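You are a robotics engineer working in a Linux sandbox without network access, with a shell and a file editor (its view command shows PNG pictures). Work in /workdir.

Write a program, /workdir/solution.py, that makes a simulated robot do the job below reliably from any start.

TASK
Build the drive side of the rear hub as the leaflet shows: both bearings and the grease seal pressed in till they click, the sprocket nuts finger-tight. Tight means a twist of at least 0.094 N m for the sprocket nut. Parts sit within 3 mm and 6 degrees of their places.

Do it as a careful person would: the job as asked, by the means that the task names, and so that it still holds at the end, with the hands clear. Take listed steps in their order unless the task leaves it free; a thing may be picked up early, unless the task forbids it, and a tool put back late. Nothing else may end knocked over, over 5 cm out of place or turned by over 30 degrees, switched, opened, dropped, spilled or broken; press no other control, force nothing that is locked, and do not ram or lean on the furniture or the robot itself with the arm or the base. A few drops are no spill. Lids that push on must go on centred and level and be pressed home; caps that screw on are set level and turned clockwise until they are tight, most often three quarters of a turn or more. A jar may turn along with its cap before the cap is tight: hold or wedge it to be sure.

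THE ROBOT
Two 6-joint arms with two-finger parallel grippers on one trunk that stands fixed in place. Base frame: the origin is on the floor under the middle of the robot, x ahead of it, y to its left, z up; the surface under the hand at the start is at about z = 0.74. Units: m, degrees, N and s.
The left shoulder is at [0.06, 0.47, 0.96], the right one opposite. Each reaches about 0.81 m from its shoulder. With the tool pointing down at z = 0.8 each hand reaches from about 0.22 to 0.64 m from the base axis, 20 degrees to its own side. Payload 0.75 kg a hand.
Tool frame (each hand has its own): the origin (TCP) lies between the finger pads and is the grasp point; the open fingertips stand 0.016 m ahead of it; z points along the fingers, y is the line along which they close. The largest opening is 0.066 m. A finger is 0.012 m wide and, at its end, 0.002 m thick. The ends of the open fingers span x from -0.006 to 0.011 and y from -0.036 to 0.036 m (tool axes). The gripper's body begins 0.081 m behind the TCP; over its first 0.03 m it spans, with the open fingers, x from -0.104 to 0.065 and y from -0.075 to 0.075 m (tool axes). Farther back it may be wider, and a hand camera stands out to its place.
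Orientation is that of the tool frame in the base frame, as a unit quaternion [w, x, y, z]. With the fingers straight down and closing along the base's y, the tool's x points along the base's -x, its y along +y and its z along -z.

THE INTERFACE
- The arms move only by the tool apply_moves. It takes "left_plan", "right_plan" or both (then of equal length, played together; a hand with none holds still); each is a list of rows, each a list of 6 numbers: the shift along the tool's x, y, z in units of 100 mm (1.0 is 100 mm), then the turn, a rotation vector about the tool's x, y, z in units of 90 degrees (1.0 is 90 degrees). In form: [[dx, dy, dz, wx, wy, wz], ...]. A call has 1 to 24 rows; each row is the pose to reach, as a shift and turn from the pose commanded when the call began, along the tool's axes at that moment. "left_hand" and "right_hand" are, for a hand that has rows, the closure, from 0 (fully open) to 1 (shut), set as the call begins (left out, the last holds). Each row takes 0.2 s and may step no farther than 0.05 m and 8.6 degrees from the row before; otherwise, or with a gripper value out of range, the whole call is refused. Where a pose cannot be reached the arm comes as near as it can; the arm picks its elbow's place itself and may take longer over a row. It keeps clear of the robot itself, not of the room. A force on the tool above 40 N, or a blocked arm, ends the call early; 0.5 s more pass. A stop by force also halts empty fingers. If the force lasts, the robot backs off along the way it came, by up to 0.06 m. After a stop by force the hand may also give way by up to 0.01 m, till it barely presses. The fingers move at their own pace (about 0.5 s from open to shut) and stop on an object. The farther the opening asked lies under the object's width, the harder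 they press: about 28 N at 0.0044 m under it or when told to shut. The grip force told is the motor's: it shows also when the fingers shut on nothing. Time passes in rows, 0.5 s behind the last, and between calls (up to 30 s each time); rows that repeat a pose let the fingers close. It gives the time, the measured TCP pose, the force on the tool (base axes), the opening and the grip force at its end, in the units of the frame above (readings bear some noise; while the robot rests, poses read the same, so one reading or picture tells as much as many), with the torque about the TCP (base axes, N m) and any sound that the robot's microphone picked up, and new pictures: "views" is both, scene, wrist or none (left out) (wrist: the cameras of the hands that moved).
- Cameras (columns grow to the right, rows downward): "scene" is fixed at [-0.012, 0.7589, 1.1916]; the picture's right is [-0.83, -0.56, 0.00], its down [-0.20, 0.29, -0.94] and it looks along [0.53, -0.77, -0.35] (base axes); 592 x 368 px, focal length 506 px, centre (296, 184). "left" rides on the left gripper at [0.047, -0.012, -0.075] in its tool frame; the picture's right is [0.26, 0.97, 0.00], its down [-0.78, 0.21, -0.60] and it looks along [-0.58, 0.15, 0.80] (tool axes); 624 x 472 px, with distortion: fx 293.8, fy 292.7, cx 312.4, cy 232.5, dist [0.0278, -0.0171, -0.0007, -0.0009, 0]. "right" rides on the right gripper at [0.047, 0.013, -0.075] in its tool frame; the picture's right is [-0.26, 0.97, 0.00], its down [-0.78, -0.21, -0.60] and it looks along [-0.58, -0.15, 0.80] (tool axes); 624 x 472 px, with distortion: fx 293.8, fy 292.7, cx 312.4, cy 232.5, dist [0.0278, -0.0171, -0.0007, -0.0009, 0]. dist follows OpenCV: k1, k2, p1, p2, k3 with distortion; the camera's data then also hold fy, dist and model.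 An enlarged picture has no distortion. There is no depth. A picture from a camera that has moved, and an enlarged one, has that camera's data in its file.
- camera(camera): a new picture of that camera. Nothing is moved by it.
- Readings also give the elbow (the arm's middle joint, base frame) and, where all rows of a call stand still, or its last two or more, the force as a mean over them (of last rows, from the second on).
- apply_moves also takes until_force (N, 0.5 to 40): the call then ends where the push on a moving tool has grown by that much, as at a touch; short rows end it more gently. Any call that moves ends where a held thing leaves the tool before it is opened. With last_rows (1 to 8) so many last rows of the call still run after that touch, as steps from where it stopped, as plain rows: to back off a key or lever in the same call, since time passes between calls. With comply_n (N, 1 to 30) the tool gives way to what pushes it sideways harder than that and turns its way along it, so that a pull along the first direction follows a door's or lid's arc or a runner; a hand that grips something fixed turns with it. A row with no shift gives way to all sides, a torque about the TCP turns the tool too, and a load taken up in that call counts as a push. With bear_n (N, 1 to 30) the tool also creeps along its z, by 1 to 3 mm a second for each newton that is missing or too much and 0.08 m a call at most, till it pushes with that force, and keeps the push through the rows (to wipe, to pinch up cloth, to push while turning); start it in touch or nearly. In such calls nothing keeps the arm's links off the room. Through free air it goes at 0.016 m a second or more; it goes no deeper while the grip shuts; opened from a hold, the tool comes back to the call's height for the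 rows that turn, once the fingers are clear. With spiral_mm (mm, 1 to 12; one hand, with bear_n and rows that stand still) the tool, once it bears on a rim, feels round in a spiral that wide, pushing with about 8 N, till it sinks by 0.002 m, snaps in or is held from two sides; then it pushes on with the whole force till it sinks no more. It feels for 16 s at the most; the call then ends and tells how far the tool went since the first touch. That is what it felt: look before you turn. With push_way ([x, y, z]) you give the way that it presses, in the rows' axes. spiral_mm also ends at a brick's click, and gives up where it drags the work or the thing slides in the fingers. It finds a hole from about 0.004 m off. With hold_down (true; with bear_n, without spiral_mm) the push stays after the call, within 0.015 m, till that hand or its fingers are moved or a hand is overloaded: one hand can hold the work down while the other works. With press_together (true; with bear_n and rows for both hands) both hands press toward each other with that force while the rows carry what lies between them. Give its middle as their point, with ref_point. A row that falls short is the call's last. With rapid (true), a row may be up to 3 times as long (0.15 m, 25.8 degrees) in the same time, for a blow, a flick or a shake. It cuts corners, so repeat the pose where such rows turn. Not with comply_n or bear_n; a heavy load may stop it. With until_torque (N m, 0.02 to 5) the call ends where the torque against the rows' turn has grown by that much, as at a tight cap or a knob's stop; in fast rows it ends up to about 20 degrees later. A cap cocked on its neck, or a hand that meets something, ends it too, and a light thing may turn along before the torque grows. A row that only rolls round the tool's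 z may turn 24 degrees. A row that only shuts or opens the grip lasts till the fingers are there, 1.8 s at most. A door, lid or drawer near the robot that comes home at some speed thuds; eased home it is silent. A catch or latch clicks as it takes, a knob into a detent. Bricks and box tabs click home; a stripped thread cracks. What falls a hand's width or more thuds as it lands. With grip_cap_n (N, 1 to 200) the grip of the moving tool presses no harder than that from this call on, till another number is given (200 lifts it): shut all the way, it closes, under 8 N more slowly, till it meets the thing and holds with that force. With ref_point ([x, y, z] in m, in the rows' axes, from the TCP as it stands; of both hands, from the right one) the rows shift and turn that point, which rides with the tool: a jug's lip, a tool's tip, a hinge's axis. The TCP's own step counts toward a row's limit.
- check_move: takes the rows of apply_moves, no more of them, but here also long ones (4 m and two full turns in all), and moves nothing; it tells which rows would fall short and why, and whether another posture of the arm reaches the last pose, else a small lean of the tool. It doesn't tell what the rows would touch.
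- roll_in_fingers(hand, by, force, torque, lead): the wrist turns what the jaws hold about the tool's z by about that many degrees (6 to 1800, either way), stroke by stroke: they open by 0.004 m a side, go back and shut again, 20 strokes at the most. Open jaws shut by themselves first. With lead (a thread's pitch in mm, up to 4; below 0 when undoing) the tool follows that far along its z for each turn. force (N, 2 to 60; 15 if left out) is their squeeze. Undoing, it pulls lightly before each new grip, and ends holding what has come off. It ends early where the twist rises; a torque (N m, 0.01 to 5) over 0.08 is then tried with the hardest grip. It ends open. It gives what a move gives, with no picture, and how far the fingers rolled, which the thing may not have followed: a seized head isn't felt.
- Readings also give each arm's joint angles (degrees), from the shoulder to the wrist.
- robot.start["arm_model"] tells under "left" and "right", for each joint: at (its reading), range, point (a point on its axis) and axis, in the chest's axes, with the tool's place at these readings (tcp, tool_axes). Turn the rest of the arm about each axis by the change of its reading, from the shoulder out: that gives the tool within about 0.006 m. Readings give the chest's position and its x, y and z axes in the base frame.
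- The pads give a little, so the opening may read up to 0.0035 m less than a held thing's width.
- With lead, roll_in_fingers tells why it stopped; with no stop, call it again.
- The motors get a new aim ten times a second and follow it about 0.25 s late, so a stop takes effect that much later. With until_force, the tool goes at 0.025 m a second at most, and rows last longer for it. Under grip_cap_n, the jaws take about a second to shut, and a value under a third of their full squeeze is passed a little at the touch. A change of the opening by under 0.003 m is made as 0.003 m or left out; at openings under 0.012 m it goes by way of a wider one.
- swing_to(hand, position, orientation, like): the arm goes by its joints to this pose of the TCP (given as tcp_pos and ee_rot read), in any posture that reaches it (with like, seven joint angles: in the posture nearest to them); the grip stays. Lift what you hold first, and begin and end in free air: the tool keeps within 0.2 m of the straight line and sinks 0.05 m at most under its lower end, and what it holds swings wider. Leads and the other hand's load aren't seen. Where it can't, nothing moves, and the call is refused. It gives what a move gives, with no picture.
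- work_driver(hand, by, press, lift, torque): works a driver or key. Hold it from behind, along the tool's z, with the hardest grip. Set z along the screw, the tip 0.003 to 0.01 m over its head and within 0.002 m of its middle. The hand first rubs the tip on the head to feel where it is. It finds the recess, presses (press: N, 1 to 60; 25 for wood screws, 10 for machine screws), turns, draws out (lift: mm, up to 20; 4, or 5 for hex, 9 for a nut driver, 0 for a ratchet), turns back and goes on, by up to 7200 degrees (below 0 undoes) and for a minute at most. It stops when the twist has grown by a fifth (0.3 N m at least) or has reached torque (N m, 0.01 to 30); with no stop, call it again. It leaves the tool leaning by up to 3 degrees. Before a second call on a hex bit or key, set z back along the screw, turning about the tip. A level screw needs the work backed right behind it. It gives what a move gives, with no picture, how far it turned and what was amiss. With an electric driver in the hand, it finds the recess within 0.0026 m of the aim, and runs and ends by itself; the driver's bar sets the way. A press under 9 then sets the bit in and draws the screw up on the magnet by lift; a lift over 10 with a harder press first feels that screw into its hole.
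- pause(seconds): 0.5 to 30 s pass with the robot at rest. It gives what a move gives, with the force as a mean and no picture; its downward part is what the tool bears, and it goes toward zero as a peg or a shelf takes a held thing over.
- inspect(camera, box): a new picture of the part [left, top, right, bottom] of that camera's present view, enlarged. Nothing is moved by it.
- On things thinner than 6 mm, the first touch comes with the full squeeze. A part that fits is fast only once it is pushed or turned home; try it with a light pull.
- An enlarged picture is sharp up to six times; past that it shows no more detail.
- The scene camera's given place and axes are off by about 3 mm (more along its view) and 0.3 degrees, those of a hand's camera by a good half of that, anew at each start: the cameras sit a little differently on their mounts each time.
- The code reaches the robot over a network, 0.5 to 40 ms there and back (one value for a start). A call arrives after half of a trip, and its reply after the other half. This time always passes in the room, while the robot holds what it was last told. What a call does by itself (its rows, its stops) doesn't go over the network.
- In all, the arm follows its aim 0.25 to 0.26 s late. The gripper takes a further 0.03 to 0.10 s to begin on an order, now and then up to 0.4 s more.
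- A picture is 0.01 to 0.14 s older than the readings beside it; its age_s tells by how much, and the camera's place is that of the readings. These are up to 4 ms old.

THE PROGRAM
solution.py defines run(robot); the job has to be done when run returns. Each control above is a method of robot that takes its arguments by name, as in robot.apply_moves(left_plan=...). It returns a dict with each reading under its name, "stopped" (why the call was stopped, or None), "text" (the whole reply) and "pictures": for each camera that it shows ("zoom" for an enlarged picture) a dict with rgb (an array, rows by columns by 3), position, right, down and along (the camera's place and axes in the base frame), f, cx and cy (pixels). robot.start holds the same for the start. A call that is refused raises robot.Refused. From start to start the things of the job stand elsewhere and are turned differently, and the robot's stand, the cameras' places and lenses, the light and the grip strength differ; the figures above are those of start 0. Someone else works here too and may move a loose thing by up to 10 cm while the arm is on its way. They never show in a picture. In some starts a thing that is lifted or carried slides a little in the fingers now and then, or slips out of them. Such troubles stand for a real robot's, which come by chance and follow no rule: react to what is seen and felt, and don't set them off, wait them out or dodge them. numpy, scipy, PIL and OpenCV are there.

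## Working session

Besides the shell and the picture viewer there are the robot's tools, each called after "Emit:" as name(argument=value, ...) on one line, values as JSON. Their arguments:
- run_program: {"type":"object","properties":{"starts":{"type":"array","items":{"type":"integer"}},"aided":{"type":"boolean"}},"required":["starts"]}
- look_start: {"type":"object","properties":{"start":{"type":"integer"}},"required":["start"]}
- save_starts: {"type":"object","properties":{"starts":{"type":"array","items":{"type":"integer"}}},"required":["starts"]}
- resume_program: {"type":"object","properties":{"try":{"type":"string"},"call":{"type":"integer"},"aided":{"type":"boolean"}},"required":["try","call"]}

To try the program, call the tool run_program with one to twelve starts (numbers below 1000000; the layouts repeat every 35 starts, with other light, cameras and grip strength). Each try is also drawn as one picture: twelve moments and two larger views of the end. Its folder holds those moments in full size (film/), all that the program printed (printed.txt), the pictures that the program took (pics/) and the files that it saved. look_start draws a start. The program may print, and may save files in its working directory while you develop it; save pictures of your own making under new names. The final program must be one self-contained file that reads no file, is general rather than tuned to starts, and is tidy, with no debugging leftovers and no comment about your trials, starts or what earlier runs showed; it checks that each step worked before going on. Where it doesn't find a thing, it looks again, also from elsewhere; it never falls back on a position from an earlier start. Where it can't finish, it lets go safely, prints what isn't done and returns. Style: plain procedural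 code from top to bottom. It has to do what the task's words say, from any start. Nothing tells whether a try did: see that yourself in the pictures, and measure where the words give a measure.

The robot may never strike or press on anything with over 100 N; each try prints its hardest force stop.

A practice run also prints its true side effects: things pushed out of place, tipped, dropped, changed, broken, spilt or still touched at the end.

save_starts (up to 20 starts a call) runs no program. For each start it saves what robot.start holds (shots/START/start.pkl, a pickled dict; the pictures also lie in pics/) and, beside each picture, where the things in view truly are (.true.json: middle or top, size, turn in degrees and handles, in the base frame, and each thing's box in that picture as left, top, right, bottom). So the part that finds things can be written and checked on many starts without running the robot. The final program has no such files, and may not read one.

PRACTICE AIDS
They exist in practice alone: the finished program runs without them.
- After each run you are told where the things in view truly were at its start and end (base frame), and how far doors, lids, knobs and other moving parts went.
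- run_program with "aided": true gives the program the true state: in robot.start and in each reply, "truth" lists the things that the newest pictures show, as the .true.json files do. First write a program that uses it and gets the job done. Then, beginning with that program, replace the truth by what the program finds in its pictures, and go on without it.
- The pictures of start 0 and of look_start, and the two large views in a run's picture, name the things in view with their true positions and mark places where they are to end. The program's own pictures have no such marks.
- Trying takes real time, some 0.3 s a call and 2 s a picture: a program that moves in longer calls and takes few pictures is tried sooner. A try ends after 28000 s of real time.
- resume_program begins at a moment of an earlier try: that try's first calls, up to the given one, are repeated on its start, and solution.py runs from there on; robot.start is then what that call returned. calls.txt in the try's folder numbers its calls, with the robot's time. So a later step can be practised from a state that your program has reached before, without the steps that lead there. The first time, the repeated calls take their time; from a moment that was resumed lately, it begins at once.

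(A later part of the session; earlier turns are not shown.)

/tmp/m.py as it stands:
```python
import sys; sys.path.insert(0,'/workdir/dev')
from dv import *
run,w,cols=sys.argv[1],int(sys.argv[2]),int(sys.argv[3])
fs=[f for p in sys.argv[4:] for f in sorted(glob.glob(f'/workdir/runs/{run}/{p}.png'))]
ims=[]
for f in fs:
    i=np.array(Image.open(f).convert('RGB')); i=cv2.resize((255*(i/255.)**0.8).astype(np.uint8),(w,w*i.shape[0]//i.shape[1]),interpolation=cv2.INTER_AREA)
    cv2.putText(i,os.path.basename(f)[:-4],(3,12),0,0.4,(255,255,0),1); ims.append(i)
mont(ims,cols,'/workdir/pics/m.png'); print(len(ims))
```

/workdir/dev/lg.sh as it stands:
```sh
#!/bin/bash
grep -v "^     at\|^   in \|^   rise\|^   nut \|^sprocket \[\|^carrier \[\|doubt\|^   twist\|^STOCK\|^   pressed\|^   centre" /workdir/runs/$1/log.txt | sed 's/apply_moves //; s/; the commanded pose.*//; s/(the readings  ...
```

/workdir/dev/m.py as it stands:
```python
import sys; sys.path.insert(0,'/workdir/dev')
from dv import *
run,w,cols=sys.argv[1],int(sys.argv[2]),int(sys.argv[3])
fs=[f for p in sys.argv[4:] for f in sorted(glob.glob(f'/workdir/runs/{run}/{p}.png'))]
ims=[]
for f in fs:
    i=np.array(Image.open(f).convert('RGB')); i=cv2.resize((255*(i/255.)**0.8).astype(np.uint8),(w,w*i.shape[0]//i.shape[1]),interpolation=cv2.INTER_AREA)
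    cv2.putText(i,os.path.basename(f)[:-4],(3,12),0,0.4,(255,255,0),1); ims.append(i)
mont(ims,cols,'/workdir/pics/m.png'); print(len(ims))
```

```bash
cd /workdir; cat src/70_looking.py; cat src/85_nuts.py
```

```text
# ---------------------------------------------------------------- looking, and learning the arms' errors from the hub

def look(arm, centre=None, radius=0.0):
    """A picture from the hand's camera, enlarged on a ball if one is given; its pose is corrected. The places
    that later pictures give, against that of the first since a reading, show how the arm has crept."""
    optics, share = arm.optics, 1.0
    if centre is not None:
        optics.pose = tool_of(arm) @ arm.mount
        rim = pixels_of(optics, centre + radius * np.vstack([optics.pose[:3, :2].T, -optics.pose[:3, :2].T]))
        share = np.clip((np.ptp(rim, axis=0) / optics.size).max(), 1 / 6, 1)
    if share > 0.9:
        view = view_of(cell.robot.camera(camera=arm.hand)["pictures"][arm.hand])
    else:
        half = optics.size / 2 * share
        middle = np.clip((rim.min(0) + rim.max(0)) / 2, half, optics.size - half)
        box = [round(v) for v in np.r_[middle - half, middle + half]]
        view = view_of(cell.robot.inspect(camera=arm.hand, box=box)["pictures"]["zoom"])
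    if arm.read_mount is None:
        arm.read_mount = inverse(tool_at(arm.told, arm.joints)) @ view.pose
    arm.joints = joints_for(arm.told, view.pose @ inverse(arm.read_mount))
    view.arm, view.gap, view.joints = arm, arm.gap, arm.joints
    place_view(view)
    mask_fingers(view, view.tool, arm.gap)
    return view


def place_view(view):
    view.tool = tool_of(view.arm, view.joints)
    view.pose = view.tool @ view.arm.mount


def viewpoints(arm, target, distances, spot=-16 * DEG):
    """Joint readings that show a point in the part of the picture that the fingers leave free, the angle of
    each line of sight from the vertical, and its length."""
    azimuth, slant, roll, distance = (grid.ravel() for grid in np.meshgrid(
        np.arange(0, 360, 20) * DEG, np.arange(0, 61, 10) * DEG, np.arange(0, 360, 20) * DEG, distances))
    sight = spin(2, azimuth) @ spin(1, math.pi - slant) @ spin(2, roll)
    cameras = np.tile(np.eye(4), (len(sight), 1, 1))
    cameras[:, :3, :3] = sight @ turn([spot, 0, 0])
    cameras[:, :3, 3] = target - sight[:, :, 2] * distance[:, None]
    tools = cameras @ inverse(arm.mount)
    joints = joints_for(arm.true, tools)
    good = (joint_margin(joints) > 3 * DEG) & (tools[:, 2, 2] < -0.5)
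    return joints[good], slant[good], distance[good]


def effort(arm, joints):
    """About how long the way to these joint readings is, in metres at the tool."""
    return np.abs((joints - arm.joints) * [0.6, 0.6, 0.4, 0.33, 0.33, 0.33]).max(-1)


def first_clear(arm, joints, cost, needed):
    """The cheapest of these joint readings at which the hand is clear of everything, or None."""
    order = np.argsort(cost)
    for batch in np.array_split(order, len(order) // 40 + 1):
        if len(batch):
            clear = room_for(arm, joints[batch], moving_balls(arm), obstacles(arm.held), needed) >= needed
            if clear.any():
                return joints[batch[clear.argmax()]]
    return None


def look_down_on(arm, target, distance, slant=0.0):
    """Bring the camera over a point. Tells whether a place for it was found."""
    take_turn(arm)
    joints, slants, distances = viewpoints(arm, target, distance * np.array([1, 1.15, 1.3, 1.5]))
    goal = first_clear(arm, joints, 3 * np.abs(slants - slant) + 6 * distances + 0.6 * effort(arm, joints), 60 * MM)
    return goal is not None and travel(arm, goal)


def wobble_at(view, point):
    """The covariance, about a point, of what the readings leave unknown of a camera's pose."""
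    away = lever(point - view.tool[:3, 3] + view.arm.true.lengths[2] * view.tool[:3, 2])
    return away @ np.linalg.inv(firmness(0.4 * MM, 0.12 * DEG)) @ away.T


def take_sighting(view, found):
    """Note where a view showed the hub and its tray, and work out anew the errors of that arm and its camera."""
    arm, chain = view.arm, view.arm.true
    firm = np.linalg.inv(4 * np.linalg.inv(found.firm + firmness(0.1, 1.0)) + wobble_at(view, found.pose[:3, 3]))
    arm.sightings.append((view.joints, inverse(view.pose) @ found.pose, firm))
    spread = np.r_[[0.3] * 3, np.array([0.3, 0.3, 20, 1e-3, 1, 1, 3, 2, 4]) * DEG, [1.8 * MM] * 3, [0.2 * DEG] * 3]
    for _ in range(3):
        normal = np.diag(1 / spread ** 2)
        pull = -normal @ np.r_[0, 0, 0, turn_vector(turn_onto(UP, chain.axes[:, 2]))[:2], 0, chain.offsets,
                               step_between(arm.told_mount, arm.mount)]
        for joints, seen, firm in arm.sightings:
            tool = tool_of(arm, joints)
            camera = tool @ arm.mount
            hub = camera @ seen
            slopes = np.hstack([lever(hub[:3, 3] - chain.shoulder), jacobian(chain, joints, hub[:3, 3]),
                                lever(hub[:3, 3] - camera[:3, 3]) @ np.kron(np.eye(2), tool[:3, :3])])
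            miss = step_between(ORIGIN, hub)
            weight = firm / max(1.0, miss @ firm @ miss / 25) ** 0.5
            normal += slopes.T @ weight @ slopes
            pull -= slopes.T @ weight @ miss
        step = np.linalg.solve(normal, pull)
        chain.shoulder, chain.axes = chain.shoulder + step[:3], turn(step[3:6]) @ chain.axes
        chain.offsets, arm.mount = chain.offsets + step[6:12], nudged(arm.mount, step[12:])
    place_view(view)


def search_hub(view):
    """The best fit of the hub anywhere on the table in a picture."""
    best, where = -1.0, ORIGIN
    steps = np.arange(-48, 49, 6) * MM
    shifts = np.stack(np.meshgrid(steps, steps, [0]), -1).reshape(-1, 3)
    for x, y in itertools.product(np.arange(-0.2, 0.21, 0.1), np.arange(-0.4, 0.41, 0.1)):
        pose = pose_of((x, y, 0))
        points, tangents = outline(view, HUB, pose, most=200)
        if len(points) > 60:
            normals = drawn(view, points, tangents, pose)[1]
            scores = agreement(view, pixels_of(view, carry(pose, points) + shifts[:, None]), normals, 2).mean(1)
            if scores.max() * min(1, len(points) / 200) > best:
                best, where = scores.max() * min(1, len(points) / 200), shifted(pose, shifts[scores.argmax()])
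    return fit(view, HUB, where, firmness(0.02, 4 * DEG), search=10, reaches=(9, 7, 5, 3, 3))


def find_hub(arm):
    """Look over the table from several places until the hub shows."""
    for x, y in ((0, 0), (0, -0.18), (0, 0.18), (0.1, 0), (-0.1, -0.08)):
        if look_down_on(arm, np.array([x, y, 0]), 0.4):
            view = look(arm)
            found = search_hub(view)
            if found.share > 0.55 and found.count > 200:
                for other in cell.arms:
                    if other is not arm and not other.sightings:
                        other.true.shoulder = other.true.shoulder - found.pose[:3, 3] * [1, 1, 0]
                take_sighting(view, found)
                return True
    return False


def calibrate(arm):
    """See the hub from postures that differ as much as they can."""
    top = UP * 60 * MM
    joints, slant, distance = viewpoints(arm, top, [0.22, 0.27, 0.33, 0.4])
    scale, visited, doubt = np.array([3, 3, 1.5, 1, 1.5, 0.5]), [arm.joints], 12 * MM
    for _ in range(7):
        novelty = np.min([np.linalg.norm((joints - seen) * scale, axis=1) for seen in visited], 0)
        goal = first_clear(arm, joints, 8 * distance + 0.7 * effort(arm, joints) - np.minimum(novelty, 2), 45 * MM)
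        if goal is None:
            break
        visited.append(goal)
        travel(arm, goal)
        view = look(arm, top, 85 * MM + doubt)
        found = fit(view, HUB, ORIGIN, firmness(doubt, doubt * 5), search=view.focal[0] * doubt * 10,
                    reaches=(12, 7, 4, 3))
        if found.share > 0.5 and found.count > 150:
            take_sighting(view, found)
            doubt = max(4 * MM, 0.7 * doubt)
    return len(arm.sightings) >= 4


def set_up(robot):
    cell.robot, cell.clicks, cell.bumps, cell.mishaps, cell.failures = robot, 0, 0, [], []
    cell.hub = SimpleNamespace(kind="hub", pose=ORIGIN, placed=True)
    cell.things = [cell.hub]
    cell.arms = [new_arm(robot.start, hand) for hand in HANDS]
    take_readings(robot.start)
    for arm in cell.arms:
        arm.true.shoulder = arm.told.shoulder - [0.53, 0.05, 0.74 - TABLE]
        arm.aim, arm.astray, arm.parked = tool_at(arm.told, arm.joints), True, False
        arm.bias, arm.held, arm.sightings = np.zeros(6), None, []
        arm.optics = view_of(robot.start["pictures"][arm.hand])
        arm.mount = arm.told_mount = inverse(arm.aim) @ arm.optics.pose


# ---------------------------------------------------------------- turning nuts
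# The studs lie too far off for an upright tool, so the hand leans, and swings about the stud stroke by stroke.

FACE = 60 * DEG
NUT_OPENING = 21 * MM
PITCH = 1.25 * MM
THREAD = 7.7 * MM
TIGHT = 0.094
# Kinds of stroke: its length and the bank of the jaws, in degrees, and how much worse it is than the first.
STROKES = [(60, 0, 0), (52, 0, 0.7), (44, 0, 1.5), (44, -6, 4), (44, 6, 4), (44, -10, 5), (44, 10, 5)]


def plan_strokes(nut, foot):
    """The best arm and grip for turning a nut that ends with its foot at a point, and the bearings of the jaws at the
    two ends of a stroke. Shut jaws set a nut square to them, so any stroke of well over half a face will do."""
    level, _, costs = map(np.array, zip(*pinches(13, (3, 4.5), (5.5,), tilts=range(0, 67, 3))))
    balls, bodies, best, plan = hand_cloud(NUT_OPENING), obstacles(nut), np.inf, None
    for (span, bank, toll), arm in itertools.product(STROKES, cell.arms):
        if toll >= best:
            break
        grips = pose_of(UP * 6 * MM, turn([bank * DEG, 0, 0])) @ pose_of(-UP * 6 * MM) @ level
        bearings = (np.arange(0, 360, 4)[:, None] - np.linspace(0, span, 9)) * DEG
        ways = np.array([[pose_of(foot, spin(2, bearing)) for bearing in stroke] for stroke in bearings])
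        tools = (ways @ grips[:, None, None]).reshape(-1, 9, 4, 4)
        cost = toll + np.repeat(4 * costs, len(ways)) + posture_cost(arm, tools[:, ::4], 13 * MM).max(1)
        sights = foot + np.linspace(0.1, 0.9, 17)[:, None, None] * ((tools[:, 4] @ arm.mount)[:, :3, 3] - foot)
        cost += 3 * ((np.hypot(sights[..., 0], sights[..., 1]) < 20 * MM) & (sights[..., 2] < 125 * MM)).any(0)
        for k in np.argsort(cost):
            if cost[k] >= best:
                break
            joints = joints_for(arm.true, tools[k])
            if joint_margin(joints).min() > 3 * DEG and np.abs(np.diff(joints, axis=0)).max() < 0.5 * span * DEG:
                room = room_for(arm, joints, balls, bodies, 2 * MM).min()
                if room > -3 * MM and cost[k] + 2 - room / MM < best:
                    best, plan = cost[k] + 2 - room / MM, (arm, grips[k // len(ways)], *bearings[k % len(ways), [0, -1]])
    return plan


def see_nut(arm, nut, base, stud):
    """Measure how a nut stands on its stud, and from that how the carrier has turned. Tells whether it is there."""
    foot, along = carry(base.pose, stud), unit(np.cross(UP, carry(base.pose, stud)))
    view = look(arm, foot + UP * 8 * MM, 22 * MM)
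    firm = firmness(np.array([1.5, 1.5, 3]) * MM, np.array([1, 1, 10]) * DEG)
    for play in (0, 3.5, -3.5):
        poses = [pose_of(foot + (UP * rise + along * play) * MM, spin(2, yaw * DEG))
                 for rise in (0, 3, 6, 9) for yaw in range(0, 60, 15)]
        found = best_fit(view, KINDS["nut"].solids, poses, lambda _: firm, obstacles(nut), view.focal[0] * 0.025)
        print('   nut', round(found.share, 2), np.round((found.pose[:3, 3] - foot) / MM, 1), round(bearing_of(found.pose[:3, 0]) / DEG % 60), round(wrapped(bearing_of(found.pose[:3, 3]), 90 * DEG) / DEG, 1))  #D
        if found.share > 0.6:
            turn_base(base, (found.pose[:3, 3] - foot) @ along / (50 * MM))
            nut.pose = found.pose
            return True
    return False


def screw_down(nut, base, stud):
    """Turn a nut down its stud until the shut jaws slip round it. Tells whether it ended low and tight."""
    plan = plan_strokes(nut, carry(base.pose, stud))
    if plan is None:
        return False
    arm, grasp, first, last = plan
    sprocket = next(thing for thing in cell.things if thing.kind == "sprocket")
    anchor, at = inverse(grasp)[:3, 3], (first + last) / 2
    print('== screw', arm.hand, np.round(nut.pose[:2, 3] / MM), round(first / DEG % 360), round((first - last) / DEG), 'tilt', round(angle_between(grasp[:3, 2], -UP) / DEG), 'bank', round(grasp[2, 1] / DEG), 'toe', round(carry(grasp, TOES)[:, 2].min() / MM, 1))  #D

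    def astray():
        """The way from the nut to where it is with the carrier in the middle of its play."""
        proper = 50 * MM * heading(round(bearing_of(nut.pose[:3, 3]) / (90 * DEG)) * 90 * DEG)
        return (base.pose[:3, 3] + proper - nut.pose[:3, 3]) * [1, 1, 0]

    def tool_for(bearing, rise=0.0):
        return pose_of(nut.pose[:3, 3] + astray().clip(-0.8 * MM, 0.8 * MM) + UP * rise, spin(2, bearing)) @ grasp

    def height():
        return nut.pose[2, 3] - carry(base.pose, stud)[2]

    def past_square(bearing):
        return wrapped(bearing_of(nut.pose[:3, 0]) - bearing, FACE)

    def swing(end, gap, push=0.0):
        nonlocal at
        bearings, at = np.linspace(at, end, 1 + math.ceil(abs(end - at) / (7.6 * DEG))), end
        follow(arm, [within_reach(arm, tool_for(bearing)) for bearing in bearings], gap > 0,
               bearing_load(arm, anchor, push), **open_to(arm, gap))

    def stroke(start, end):
        swing(start, NUT_OPENING)
        settle(arm, tool_for(start), anchor, 1.6 * MM, 1.4 * MM, tries=3)
        swing(end, 0.0, 1.5 * (height() > 6 * MM))
        nut.pose = shifted(nut.pose, -UP * np.clip(height(), 0, PITCH * FACE / (2 * math.pi)))

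    def seen():
        swing((first + last) / 2, NUT_OPENING)
        return see_nut(arm, nut, base, stud)

    def holds_fast():
        """A tight nut stays behind the jaws, and winds up the hand's joint, which springs back as they open."""
        end = min(np.arange(last, first - 8 * DEG, DEG), key=lambda end: abs(past_square(end) - 18 * DEG))
        stroke(min(first, end + 18 * DEG), end)
        before, wound, gripped = bearing_of(nut.pose[:3, 0]), arm.joints[5], arm.gap > 11 * MM
        w0, g0 = arm.wrench[5], arm.gap  #D
        grip(arm, NUT_OPENING)
        twist = (arm.joints[5] - wound) * STIFFNESS[5] / -grasp[2, 2]
        print('   twist', round(twist, 2), round(w0 - arm.wrench[5], 2), round(past_square(end) / DEG), round(g0 / MM, 1))  #D
        return seen() and gripped and abs(past_square(before)) < 6 * DEG and twist > TIGHT

    def draw_to_middle():
        square = np.clip(at + past_square(at), last, first)
        stroke(square, square)
        settle(arm, shifted(tool_for(square), 0.7 * astray()), anchor, 0.6 * MM, 2 * MM, tries=5)
        grip(arm, NUT_OPENING)
        print('   centre')  #D

    take_turn(arm)
    travel(arm, within_reach(arm, tool_for(at, 30 * MM)), **open_to(arm, WIDEST))
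    register(arm, sprocket, carry(base.pose, stud))
    if not see_nut(arm, nut, base, stud):
        cell.failures.append(tool_for(at))
        return False
    grip(arm, NUT_OPENING)
    slide(arm, tool_for(at), pace=5 * MM)
    tight, idle = False, 0
    while idle < 6 and not tight:
        start, before = min(first, last + 5 * DEG + past_square(last + 5 * DEG) % FACE), height()
        for _ in range(math.ceil(np.clip(height() / PITCH + 0.2, 0.3, 0.99) * 2 * math.pi / FACE)):
            stroke(start, last)
            start = first
        if not seen():
            break
        idle += height() > before - 0.4 * PITCH
        tight = height() < 1.2 * MM and holds_fast()
    for _ in range(3):
        if tight and np.linalg.norm(astray()) > 1.5 * MM:
            draw_to_middle()
            seen()
    slide(arm, tool_for(at, 45 * MM), pace=7 * MM)
    grip(arm, WIDEST)
    cell.failures += [] if tight else [tool_for(first), tool_for(last)]
    return tight
```

```bash
cd /workdir/dev; for s in 54; do echo "--- $s"; ./lg.sh 069_start$s 150 | head -90; done
```

```text
--- 54
== tube left [118 167 0] t 0 -> [0 0 26] t 0 cost 1.0 4.3
 !! 144 heard: thud
 DROP tube 148 15/50 at [86 114 197] truth [([105.0, 111.0, 10.0], 90, -142.0)]
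 seen tube 0.51 288 [1.6 -5.9 79.8 -13.2 -6.1 0.1]
 seen tube 0.67 144 [1.1 -0.9 32.2 -5.7 -7.9 -0.1]
 NOT HOME
== tube right [1 -1 59] t 10 -> [0 0 26] t 0 cost 0.9 3.4
 PICK FAILED 13.8 True
 !! 177 (right hand): FORCE 40 N 
 refound ['tube [106.1, 110.7, 9.8] t90 0.94'] call 213
== tube left [121 92 10] t 90 -> [0 0 26] t 0 cost 2.3 5.2
 seen tube 0.94 141 [0.1 1 2.3 0.7 0 0 ]
DONE tube call 249
== hub bearing right [-189 148 0] t 0 -> [0 0 74] t 0 cost 0.3 1.4
 PICK FAILED 66.0 False
 refound ['hub bearing [-186.4, 152.2, 6.0] t0 0.95'] call 258
== hub bearing right [-186 152 0] t 0 -> [0 0 74] t 0 cost 0.3 1.4
 PICK FAILED 66.0 False
 refound ['hub bearing [-186.5, 152.0, 6.1] t0 0.93'] call 267
== hub bearing right [-187 152 0] t 0 -> [0 0 74] t 0 cost 0.9 2.0
 PICK FAILED 66.0 False
 refound ['hub bearing [-186.3, 152.0, 6.1] t0 0.93'] call 275
== hub bearing left [-186 152 0] t 0 -> [0 0 74] t 0 cost 0.8 2.2
 !! 291 heard: thud
 DROP hub bearing 294 10/18 at [-103 75 183] truth [([-122.0, 62.0, 6.0], 0, -58.0)]
 seen hub bearing 0.8 482 [-3.5 4.7 44.5 -1.6 0.2 -0 ]
 seen hub bearing 0.83 415 [-1.6 -2.7 39.4 6.2 -4.4 -0 ]
 seen hub bearing 0.91 444 [3.2 -5.9 37.8 2.5 2.5 -0 ]
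 seen hub bearing 0.79 409 [0.2 -2.6 38.2 6.7 2.4 0.1]
 seen hub bearing 0.85 416 [-0.5 -0.8 38.8 6.8 -1.7 0 ]
 seen hub bearing 0.83 399 [0.5 -0.7 15.9 -5.6 -4.3 -0.1]
 NOT HOME
== hub bearing right [1 -1 90] t 7 -> [0 0 74] t 0 cost 0.3 1.4
 PICK FAILED 66.0 False
 refound ['hub bearing [-120.5, 66.6, 6.0] t0 0.90'] call 395
== hub bearing right [-121 67 0] t 0 -> [0 0 74] t 0 cost 0.5 1.8
 seen hub bearing 0.96 358 [0.1 -0.1 1.6 -0.2 0.1 -0 ]
 !! 435 heard: snap
 seen hub bearing 1.0 375 [0.1 0 0.6 -0.3 -0.5 0 ]
DONE hub bearing call 440
== rubber left [-0 177 0] t 0 -> [-44 1 61] t 0 cost 0.7 2.8
 !! 456 heard: thud
 DROP rubber 459 2/12 at [8 180 119] truth [([59.0, 246.0, 10.0], 0, 91.0), ([5.0, 171.0, 10.0], 0, 175.0), ([-69.0, 158.0, 10.0], 0, -92.0), ([-69.0,
 seen rubber 0.49 379 [-0.6 4 22.4 5.3 4.3 -0.3]
 seen rubber 0.58 330 [-1.8 2.4 12.8 0.4 0.4 -0.3]
 seen rubber 0.45 399 [-1.5 5.4 21.1 4.1 8.8 0 ]
 seen rubber 0.47 384 [-2.3 1.1 21.1 7.7 7.5 0.1]
 refound ['rubber [7.4, 175.9, 10.0] t0 0.91'] call 499
 NOT HOME
== rubber left [-69 158 0] t 0 -> [-44 1 61] t 0 cost 0.7 2.8
 !! 516 heard: thud
 DROP rubber 519 26/43 at [-59 94 153] truth [([59.0, 246.0, 10.0], 0, 91.0), ([5.0, 172.0, 10.0], 0, 175.0), ([-25.0, 124.0, 14.0], 90, 87.0), ([-69.
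 seen rubber 0.5 379 [-0.4 4.1 22.2 5.3 4.2 -0.3]
 seen rubber 0.56 328 [-1.6 1.7 12.3 -0.7 -0.1 -0.4]
 seen rubber 0.43 331 [-0.4 2.8 21.5 12.1 6.8 -0.4]
 seen rubber 0.47 386 [-2.3 0.8 21.5 7.9 8 0.2]
 refound ['rubber [-23.0, 128.9, 13.6] t90 0.69'] call 564
 NOT HOME
== rubber left [7 176 0] t 0 -> [-44 1 61] t 0 cost 0.7 2.8
 seen rubber 0.95 347 [-0.1 1.3 1 0.1 -0 -0.8]
DONE rubber call 591
== O-ring left [71 300 14] t 0 -> [0 0 80] t 0 cost 2.1 3.2
 !! 607 heard: thud
 DROP O-ring 610 2/14 at [65 320 109] truth [([72.0, 290.0, 14.0], 28, -91.0)]
 seen O-ring 0.76 62 [-0.4 1.5 -2.6 6 -10.7 -0.1]
 seen O-ring 0.7 219 [-0.9 2.6 6.4 0 -0 0 ]
 seen O-ring 0.65 192 [1 1.7 6.9 -13.6 9.1 -0.2]
 seen O-ring 0.67 240 [0.9 -2.3 6.8 18.1 6.2 -0.3]
 seen O-ring 0.68 238 [-2.3 -0.1 6.6 -0.2 -17.4 0 ]
 seen O-ring 0.68 240 [1.7 -0.7 7.4 -0.3 -0.2 -0 ]
 seen O-ring 0.57 221 [0.9 0.7 5.6 -10.3 0.9 0 ]
 seen O-ring 0.65 240 [0.7 -1.2 7.2 -0.7 -0.1 0 ]
 NOT HOME
== O-ring right [1 -1 87] t 1 -> [0 0 80] t 0 cost 0.9 1.6
 !! 747 (right hand): FORCE 40 N 
 PICK FAILED 4.4 False
 !! 749 (right hand): FORCE 40 N 
 !! 752 (right hand): FORCE 40 N 
 !! 755 (right hand): FORCE 40 N 
 !! 757 (right hand): FORCE 40 N 
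 !! 759 (right hand): FORCE 40 N 
 !! 761 (right hand): FORCE 40 N 
 !! 763 swing_to stopped (right hand): FORCE 40 N 
 !! 771 (left hand): FORCE 40 N (hand on the other arm)
 !! 779 (right hand): FORCE 42 N 
 refound [] call 862
FAILED O-ring call 950
== sleeve left [-70 359 0] t 0 -> [0 0 86] t 0 cost 1.2 1.4
 !! 967 heard: thud
 DROP sleeve 970 12/24 at [-8 217 179] truth [([-13.0, 207.0, 7.0], 0, 131.0)]
```

```bash
cd /workdir/dev; for s in 40 45 48; do echo "--- $s"; ./lg.sh 069_start$s 135 | uniq | awk '/^ seen/{n++; if(n>3) next} !/^ seen/{n=0} {print}' | head -42; done
```

```text
--- 40
== tube left [58 155 0] t 0 -> [0 0 26] t 0 cost 0.8 4.1
 DROP tube 141 37/49 at [18 36 196] truth [([40.0, -5.0, 70.0], 90, -173.0)]
 seen tube 0.55 286 [-2.1 -3.4 98.6 -12.8 -0 0 ]
 seen tube 0.81 48 [-1.3 -3.5 0.4 6.8 9.3 -0.1]
 NOT HOME
== free tube [2 -6 50] None None
 refound ['tube [39.7, -5.3, 71.0] t91 0.86'] call 176
== free tube [40 -5 71] None ('left', ([0.2, 1 , 0 ]), ([-35., 75., 25., -26., 39., -1]))
 refound ['tube [41.4, 2.5, 71.0] t91 0.79'] call 192
== free tube [41 3 71] None ('left', ([-0.8, -0.6, 0 ]), ([-34., 73., 30., -30., 38., -152]))
 refound ['tube [39.3, -0.8, 70.9] t90 0.84'] call 205
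== free tube [39 -1 71] None ('left', ([0.5, 0.9, 0 ]), ([-33., 74., 29., -35., 39., -124]))
 refound ['tube [40.2, -0.7, 71.0] t91 0.83'] call 221
== free tube [40 -1 71] None ('left', ([0.5, 0.9, 0 ]), ([-35., 74., 27., -27., 40., -110]))
 refound ['tube [41.4, 2.9, 70.9] t90 0.81'] call 239
== free tube [41 3 71] None ('left', ([-0.5, 0.9, 0 ]), ([-35., 73., 29., -26., 37., 22]))
 refound ['tube [41.8, 3.1, 70.9] t90 0.83'] call 254
== free tube [42 3 71] None ('left', ([-0.8, 0.6, 0 ]), ([-34., 73., 30., -30., 38., -152]))
 refound ['tube [40.1, 0.8, 70.9] t90 0.81'] call 272
== free tube [40 1 71] None ('left', ([-0.8, 0.6, 0 ]), ([-33., 74., 30., -40., 39., -121]))
 refound ['tube [42.5, 2.9, 70.9] t90 0.81'] call 287
== free tube [43 3 71] None ('left', ([-0.8, -0.6, 0 ]), ([-38., 71., 34., -4., 32., 162]))
 refound ['tube [39.5, 0.4, 70.9] t90 0.87'] call 301
== free tube [40 0 71] None ('left', ([0.5, 0.9, 0 ]), ([-37., 74., 27., -13., 38., -12]))
 refound ['tube [44.3, 6.1, 70.9] t90 0.83'] call 315
== free tube [44 6 71] None ('left', ([-0.8, -0.6, 0 ]), ([-37., 73., 27., -12., 38., 16]))
 refound ['tube [42.6, 1.0, 70.9] t90 0.86'] call 330
== free tube [43 1 71] None ('right', ([-0.5, -0.9, 0 ]), ([34., 76., 27., 37., 36., 156]))
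 refound ['tube [40.5, -2.5, 70.7] t90 0.80'] call 346
== free tube [41 -2 71] None ('left', ([0.2, 1 , 0 ]), ([-32., 75., 27., -39., 42., 58]))
 refound ['tube [38.6, -1.8, 70.8] t90 0.78'] call 363
== free tube [39 -2 71] None ('left', ([0.5, 0.9, 0 ]), ([-35., 75., 25., -22., 41., 157]))
 refound ['tube [40.1, 1.6, 70.9] t90 0.82'] call 376
== free tube [40 2 71] None ('left', ([-0.8, 0.6, 0 ]), ([-37., 74., 26., -8., 42., 106]))
 refound ['tube [40.2, 0.9, 70.9] t90 0.86'] call 390
FAILED tube call 390
== hub bearing left [124 271 -2] t 25 -> [0 0 74] t 0 cost 0.9 3.2
 !! 402 heard: thud
 DROP hub bearing 405 9/13 at [62 87 152] truth [([57.0, 139.0, 6.0], 180, -47.0)]
 seen hub bearing 0.58 430 [-5.3 3.6 23.1 3 -6 -0.1]
 seen hub bearing 0.69 425 [-2.4 4.5 35.8 -16.1 -2.9 -0.2]
 seen hub bearing 0.81 407 [-3.1 3.5 38.7 -5.5 -0.6 -0 ]
--- 45
== free rubber [133 64 5] ('left', (0.05416934145983196, 0.0)) None
 refound ['rubber [-135.5, -142.8, 10.0] t0 0.95'] call 157
== rubber left [-35 337 0] t 0 -> [44 0 61] t 0 cost 0.3 2.0
 seen rubber 0.85 387 [-0.5 0.6 0.9 0.1 -0.2 0 ]
DONE rubber call 188
== tube left [-159 77 0] t 0 -> [0 0 26] t 0 cost 0.2 3.2
 !! 199 heard: thud
 DROP tube 202 14/24 at [-74 25 204] truth [([-153.0, 6.0, 10.0], 90, -148.0)]
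 seen tube 0.53 213 [0.7 -2.4 69.4 4.5 4.7 0 ]
 seen tube 0.77 182 [-4.7 -2.2 28.5 -9.1 9.3 0 ]
 NOT HOME
== tube left [-5 -2 55] t 13 -> [0 0 26] t 0 cost 0.3 3.4
 PICK FAILED 12.3 True
 !! 227 (left hand): FORCE 40 N 
 refound ['tube [-151.4, 6.4, 9.7] t90 0.92'] call 255
== tube left [-139 -13 10] t 90 -> [0 0 26] t 0 cost 1.4 6.8
 seen tube 0.87 77 [0.6 -1.6 1.6 -2.8 -1.1 0 ]
DONE tube call 300
== hub bearing left [74 248 0] t 0 -> [0 0 74] t 0 cost 0.2 1.2
 !! 312 heard: thud
 DROP hub bearing 315 18/32 at [51 121 180] truth [([53.0, 121.0, 6.0], 0, 170.0)]
 seen hub bearing 0.77 442 [0.9 -3.9 42.4 6.9 3 0.1]
 seen hub bearing 0.74 417 [0.2 1 11.7 19.3 -2.4 0.1]
 NOT HOME
== hub bearing left [0 1 86] t 19 -> [0 0 74] t 0 cost 0.3 1.3
 PICK FAILED 65.9 False
 refound ['hub bearing [55.0, 120.4, 6.1] t0 0.94'] call 348
== hub bearing left [55 120 0] t 0 -> [0 0 74] t 0 cost 0.2 1.2
 PICK FAILED 65.9 False
 refound ['hub bearing [10.0, 192.4, 6.1] t0 0.96'] call 353
== hub bearing left [10 192 0] t 0 -> [0 0 74] t 0 cost 0.2 1.2
 seen hub bearing 0.97 339 [0.1 0.4 1.9 0.3 0.1 -0 ]
 !! 397 heard: snap
 seen hub bearing 1.0 335 [0.1 0.1 0.5 0 -0.1 -0 ]
DONE hub bearing call 402
== O-ring left [70 300 14] t 1 -> [0 0 80] t 0 cost 1.9 2.1
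 DROP O-ring 422 11/14 at [30 74 175] truth [([70.0, 91.0, 9.0], 163, -17.0)]
 seen O-ring 0.69 172 [-3.9 1.8 8.7 -14.4 -30.5 0.6]
 seen O-ring 0.79 146 [1.6 2.3 5.8 -15.2 11.6 -0.1]
 seen O-ring 0.79 150 [-1.6 1.1 5.9 0.3 -0.6 0.2]
 NOT HOME
== O-ring left [1 -1 86] t 0 -> [0 0 80] t 0 cost 1.0 1.6
--- 48
== tube left [-102 174 0] t 0 -> [0 0 26] t 0 cost 0.2 3.2
 !! 146 heard: thud
 DROP tube 149 8/18 at [-53 126 203] truth [([-51.0, 124.0, 23.0], 0, -97.0)]
 seen tube 0.62 306 [1.9 -0.5 105.1 -9.4 -8.3 0 ]
 seen tube 0.97 30 [-3.9 2.1 1 8.5 -13.9 0.1]
 NOT HOME
== free tube [-9 -1 50] None None
 refound ['tube [-50.8, 123.9, 23.3] t0 0.95'] call 184
== tube left [-51 124 0] t 0 -> [0 0 26] t 0 cost 0.2 3.2
 seen tube 0.97 140 [0.4 -1.6 2.2 -1.4 -0.3 0 ]
DONE tube call 229
== hub bearing left [104 359 0] t 0 -> [0 0 74] t 0 cost 0.2 1.2
 DROP hub bearing 247 10/16 at [79 148 176] truth [([78.0, 146.0, 15.0], 33, 90.0)]
 seen hub bearing 0.89 404 [-1.9 4.3 40.7 -3.5 1.4 -0.1]
 seen hub bearing 0.74 444 [-3.6 -2.4 26.5 22.1 -1.2 0.1]
 seen hub bearing 0.76 394 [1 -0.9 11.5 -20.2 -16 0.1]
 NOT HOME
== hub bearing left [1 -1 86] t 26 -> [0 0 74] t 0 cost 0.3 1.4
 PICK FAILED 66.1 False
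 refound [] call 379
FAILED hub bearing call 461
== rubber left [-11 222 0] t 0 -> [44 0 61] t 0 cost 0.3 2.0
 !! 473 heard: thud
 DROP rubber 476 5/10 at [29 141 125] truth [([-204.0, 160.0, 7.0], 16, 141.0), ([72.0, 199.0, 10.0], 0, -2.0), ([33.0, 136.0, 10.0], 0
 seen rubber 0.5 325 [-1.8 1.8 1.1 -13.7 3.1 -0.2]
 seen rubber 0.44 333 [-2.2 -0.1 -0.7 -18.1 2.1 0.5]
 refound ['rubber [33.1, 136.2, 10.0] t0 0.97'] call 497
 NOT HOME
== rubber left [72 199 0] t 0 -> [0 44 61] t 0 cost 0.3 2.0
 DROP rubber 512 28/39 at [18 105 140] truth [([-204.0, 160.0, 7.0], 16, 141.0), ([-44.0, 137.0, 16.0], 42, 175.0), ([33.0, 136.0, 10.0
 seen rubber 0.53 336 [1.9 2 17 1 -10.5 0.4]
 seen rubber 0.53 397 [-3 0.3 25.7 0.1 17.6 -0.1]
 refound ['hub bearing [76.7, 149.6, 6.0] t0 0.90'] call 620
 NOT HOME
== rubber left [-201 160 -4] t 16 -> [-44 0 61] t 0 cost 0.4 2.0
 seen rubber 0.94 365 [-0.3 1 0.8 -0.1 -0.1 -1 ]
DONE rubber call 647
== O-ring left [70 300 14] t 0 -> [0 0 80] t 0 cost 1.4 1.6
 !! 663 heard: thud
 DROP O-ring 666 13/20 at [55 119 179] truth [([26.0, 115.0, 12.0], 24, -26.0)]
 seen O-ring 0.76 229 [-0 3.3 9.1 0.2 0.1 -0 ]
 seen O-ring 0.67 222 [1.2 2 6.5 0.3 0.1 0 ]
```

```bash
cd /workdir/runs; grep -A28 "== O-ring right" 069_start54/log.txt | cut -c1-230; sed -n '742,752p' 069_start54/calls.txt | cut -c1-220; cd ..; python3 dev/m.py 069_start54 592 2 stop747 stop761
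```

```text
== O-ring right [ 1. -1. 87.] t 1 -> [ 0.  0. 80.] t 0 cost 0.9 1.6 tilt 19 20 w 4.0 rise 6
  !! 747 apply_moves stopped in row 4 (right hand): the force on the tool passed its limit at 40 N (the readings are from after the stop); the commanded pose is now the measured one
     at ['follow', 'slide', 'pick_up', 'move_part', 'fit_part'] right [0.5126, -0.081, 0.849] [37.7, 43.0, 0.0, 67.4, 11.9, 50.5, 63.5] [2.1, 0.7, -1.1] 0.0044
   PICK FAILED 4.4 False
  !! 749 apply_moves stopped in row 5 (right hand): the force on the tool passed its limit at 40 N (the readings are from after the stop); the commanded pose is now the measured one
     at ['follow', 'travel', 'travel', 'look_down_on', 'search'] right [0.4983, -0.0842, 0.858] [38.4, 42.8, 0.0, 64.7, 10.3, 58.4, 59.7] [-9.7, -6.5, 5.9] 0.0018
  !! 752 apply_moves stopped in row 5 (right hand): the force on the tool passed its limit at 40 N (the readings are from after the stop); the commanded pose is now the measured one
     at ['follow', 'travel', 'travel', 'look_down_on', 'search'] right [0.4807, -0.0752, 0.8776] [40.3, 43.3, 0.0, 59.3, 9.0, 67.6, 64.6] [5.0, 5.2, 1.6] 0.0018
  !! 755 apply_moves stopped in row 3 (right hand): the force on the tool passed its limit at 40 N (the readings are from after the stop); the commanded pose is now the measured one
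     at ['follow', 'travel', 'travel', 'park', 'take_turn'] right [0.4764, -0.0888, 0.8767] [39.6, 43.2, 0.0, 59.2, 8.6, 71.4, 63.4] [-9.8, -9.3, -2.0] 0.0018
  !! 757 apply_moves stopped in row 4 (right hand): the force on the tool passed its limit at 40 N (the readings are from after the stop); the commanded pose is now the measured one
     at ['follow', 'slide', 'travel', 'travel', 'park'] right [0.475, -0.0859, 0.8839] [40.1, 43.2, 0.0, 57.8, 8.0, 72.9, 62.3] [-2.9, -2.7, 2.7] 0.0016
  !! 759 apply_moves stopped in row 4 (right hand): the force on the tool passed its limit at 40 N (the readings are from after the stop); the commanded pose is now the measured one
     at ['follow', 'travel', 'travel', 'park', 'take_turn'] right [0.4731, -0.0899, 0.882] [39.8, 42.7, 0.0, 59.2, 8.2, 72.6, 62.5] [-3.2, -3.5, -2.5] 0.0021
  !! 761 apply_moves stopped in row 5 (right hand): the force on the tool passed its limit at 40 N (the readings are from after the stop); the commanded pose is now the measured one
     at ['follow', 'slide', 'travel', 'travel', 'park'] right [0.47, -0.092, 0.8853] [40.1, 42.6, 0.0, 58.5, 7.6, 74.5, 61.3] [3.2, 3.1, 5.0] 0.0018
  !! 763 swing_to stopped (right hand): the force on the tool passed its limit at 40 N (the readings are from after the stop); the commanded pose is now the measured one
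     at ['take_turn', 'look_down_on', 'search', 'search_again', 'find_again'] right [0.4616, -0.121, 0.8692] [37.8, 40.7, 0.0, 65.1, 9.0, 73.9, 61.3] [-13.9, -14.4, -6.5] 0.0021
  !! 771 apply_moves stopped in row 5 (left hand): the force on the tool passed its limit at 40 N (the readings are from after the stop) (hand on the other arm); the commanded pose is now the measured one
     at ['follow', 'travel', 'travel', 'look_down_on', 'search'] left [0.5037, -0.0536, 0.9597] [54.8, 54.2, 0.0, 30.1, -19.8, 62.9, -154.5] [8.8, -12.8, 2.9] 0.066
  !! 779 apply_moves stopped in row 3 (right hand): the force on the tool passed its limit at 42 N (the readings are from after the stop); the commanded pose is now the measured one
     at ['follow', 'travel', 'travel', 'look_down_on', 'search'] right [0.4873, -0.1259, 0.8619] [35.6, 46.1, 0.0, 56.7, 9.3, 78.1, 60.6] [13.9, 10.3, -2.3] 0.0
   refound [] sim 0 real 2845 call 862
FAILED O-ring sim 0 real 2985 call 950
== sleeve left [-70. 359.   0.] t 0 -> [ 0.  0. 86.] t 0 cost 1.2 1.4 tilt 39 39 w 16.6 rise 0
  !! 967 apply_moves heard: thud
     at ['follow', 'travel', 'set_down', 'move_part', 'fit_part'] left [0.5199, 0.1295, 0.9488] [45.1, 46.1, 0.0, 43.2, -25.4, 88.2, -93.5] [-12.7, 11.8, -1.7] 0.0276
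  DROP sleeve 970 12/24 at [ -8. 217. 179.] truth [([-13.0, 207.0, 7.0], 0, 131.0)]
   seen sleeve 0.15 191 [-0.2 -2.  -0.1 -3.1  0.2 -0. ]
742 1293.0 s apply_moves
743 1294.0 s apply_moves
744 1294.7 s apply_moves
745 1295.5 s apply_moves
746 1301.0 s apply_moves
747 1302.3 s apply_moves
748 1302.3 s camera
749 1304.0 s apply_moves
750 1304.0 s camera
751 1305.5 s apply_moves
752 1307.1 s apply_moves
2
```

View /workdir/pics/m.png

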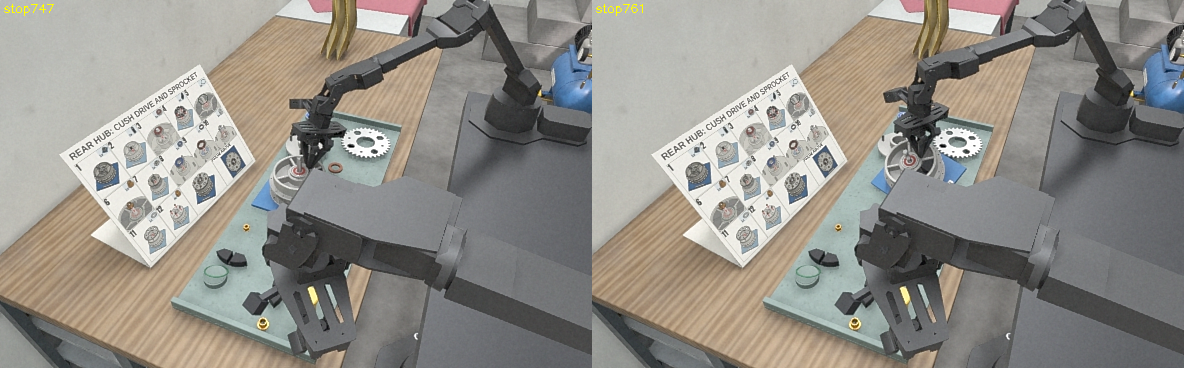

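```bash
cd /workdir/runs; grep -n "see_resting" 069_start54/fits.txt | head -12; grep -h "see_resting" 068_*/fits.txt 069_*/fits.txt | awk '{for(i=1;i<=NF;i++) if($i=="share") s=$(i+1); if(s<0.62) print}' | cut -c1-120 | head -50
```

```text
1:  f001 see_resting tube share 0.97 n302 d [0.5, -0.5, 2.5] [-0.0, -0.1, -0.0]
8:  f008 see_resting tube share 0.62 n152 d [2.8, -5.1, -6.8] [-2.7, -1.1, -0.7]
16:  f016 see_resting tube share 0.96 n291 d [-0.6, 0.0, 1.1] [0.1, 0.1, 0.0]
23:  f023 see_resting hub bearing share 0.42 n469 d [-3.0, -0.5, -1.8] [-0.6, 0.7, 0.1]
24:  f024 see_resting hub bearing share 0.39 n463 d [-5.4, -3.9, -0.8] [-0.8, 0.4, -0.0]
25:  f025 see_resting hub bearing share 0.38 n506 d [-4.6, -4.0, 0.3] [-0.2, 0.8, -0.0]
26:  f026 see_resting hub bearing share 0.97 n502 d [-1.5, -0.1, 1.0] [-0.0, -0.3, 0.0]
46:  f046 see_resting hub bearing share 0.49 n378 d [0.0, 1.0, -3.3] [-0.2, -0.7, 1.4]
47:  f047 see_resting hub bearing share 0.96 n463 d [-0.3, 0.1, 1.4] [0.0, 0.0, -0.0]
57:  f057 see_resting rubber share 0.96 n335 d [2.3, 4.1, 1.5] [0.0, 0.1, 0.0]
69:  f069 see_resting rubber share 0.99 n365 d [1.5, 3.8, 1.3] [0.1, 0.1, -0.0]
81:  f081 see_resting rubber share 0.99 n415 d [0.4, 0.1, 1.4] [0.2, -0.1, -0.0]
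  f018 see_resting rubber share 0.19 n345 d [-5.7, 0.6, -4.0] [0.1, 0.0, 0.6]
  f085 see_resting sleeve share 0.00 n327 d [1.5, 3.1, -0.2] [-0.0, 0.0, 0.0]
  f052 see_resting rubber share 0.08 n328 d [-2.0, -7.4, 0.7] [-0.3, 0.1, -0.9]
  f007 see_resting tube share 0.33 n139 d [2.1, 1.2, -0.6] [2.5, 0.8, -1.0]
  f181 see_resting nut share 0.39 n161 d [1.5, -2.9, -6.0] [-1.2, 1.4, 2.8]
  f182 see_resting nut share 0.46 n155 d [-2.0, 2.4, -4.9] [-0.4, -0.2, 0.0]
  f183 see_resting nut share 0.48 n164 d [3.0, -3.2, -5.8] [0.4, 0.9, -0.3]
  f184 see_resting nut share 0.51 n182 d [-3.2, 3.5, -4.4] [-2.4, -0.4, 0.4]
  f087 see_resting collar share 0.56 n202 d [0.5, 2.3, -4.4] [-0.7, 1.5, -1.1]
  f071 see_resting carrier bearing share 0.32 n465 d [0.7, -0.1, 0.1] [-2.9, -1.6, -1.5]
  f045 see_resting sleeve share 0.38 n307 d [0.8, 4.2, -2.7] [4.2, 1.6, 2.3]
  f056 see_resting hub bearing share 0.37 n366 d [0.5, -3.8, -2.2] [-2.9, 1.0, 0.6]
  f057 see_resting hub bearing share 0.05 n504 d [3.9, -0.1, 0.3] [-0.1, 0.0, -0.0]
  f030 see_resting hub bearing share 0.44 n379 d [-3.2, 2.1, 0.1] [4.5, 3.1, 0.5]
  f083 see_resting O-ring share 0.52 n175 d [1.8, -3.1, -1.5] [-0.5, -2.8, 0.5]
  f023 see_resting hub bearing share 0.42 n469 d [-3.0, -0.5, -1.8] [-0.6, 0.7, 0.1]
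  f024 see_resting hub bearing share 0.39 n463 d [-5.4, -3.9, -0.8] [-0.8, 0.4, -0.0]
  f025 see_resting hub bearing share 0.38 n506 d [-4.6, -4.0, 0.3] [-0.2, 0.8, -0.0]
  f046 see_resting hub bearing share 0.49 n378 d [0.0, 1.0, -3.3] [-0.2, -0.7, 1.4]
  f115 see_resting O-ring share 0.54 n217 d [-4.5, -0.3, -0.8] [0.3, 0.7, -0.2]
  f149 see_resting rubber share 0.45 n223 d [-2.3, -0.6, -1.9] [-0.2, 0.7, 1.9]
  f150 see_resting rubber share 0.56 n389 d [1.2, -2.1, -3.9] [0.5, -1.3, -1.5]
  f152 see_resting rubber share 0.41 n347 d [-2.4, -1.7, -3.2] [-0.0, 1.0, 0.6]
  f154 see_resting rubber share 0.61 n404 d [1.4, -0.5, -1.0] [-0.0, 1.7, -0.1]
  f157 see_resting rubber share 0.38 n347 d [-3.4, -0.7, -1.9] [-0.0, 0.4, 0.8]
```

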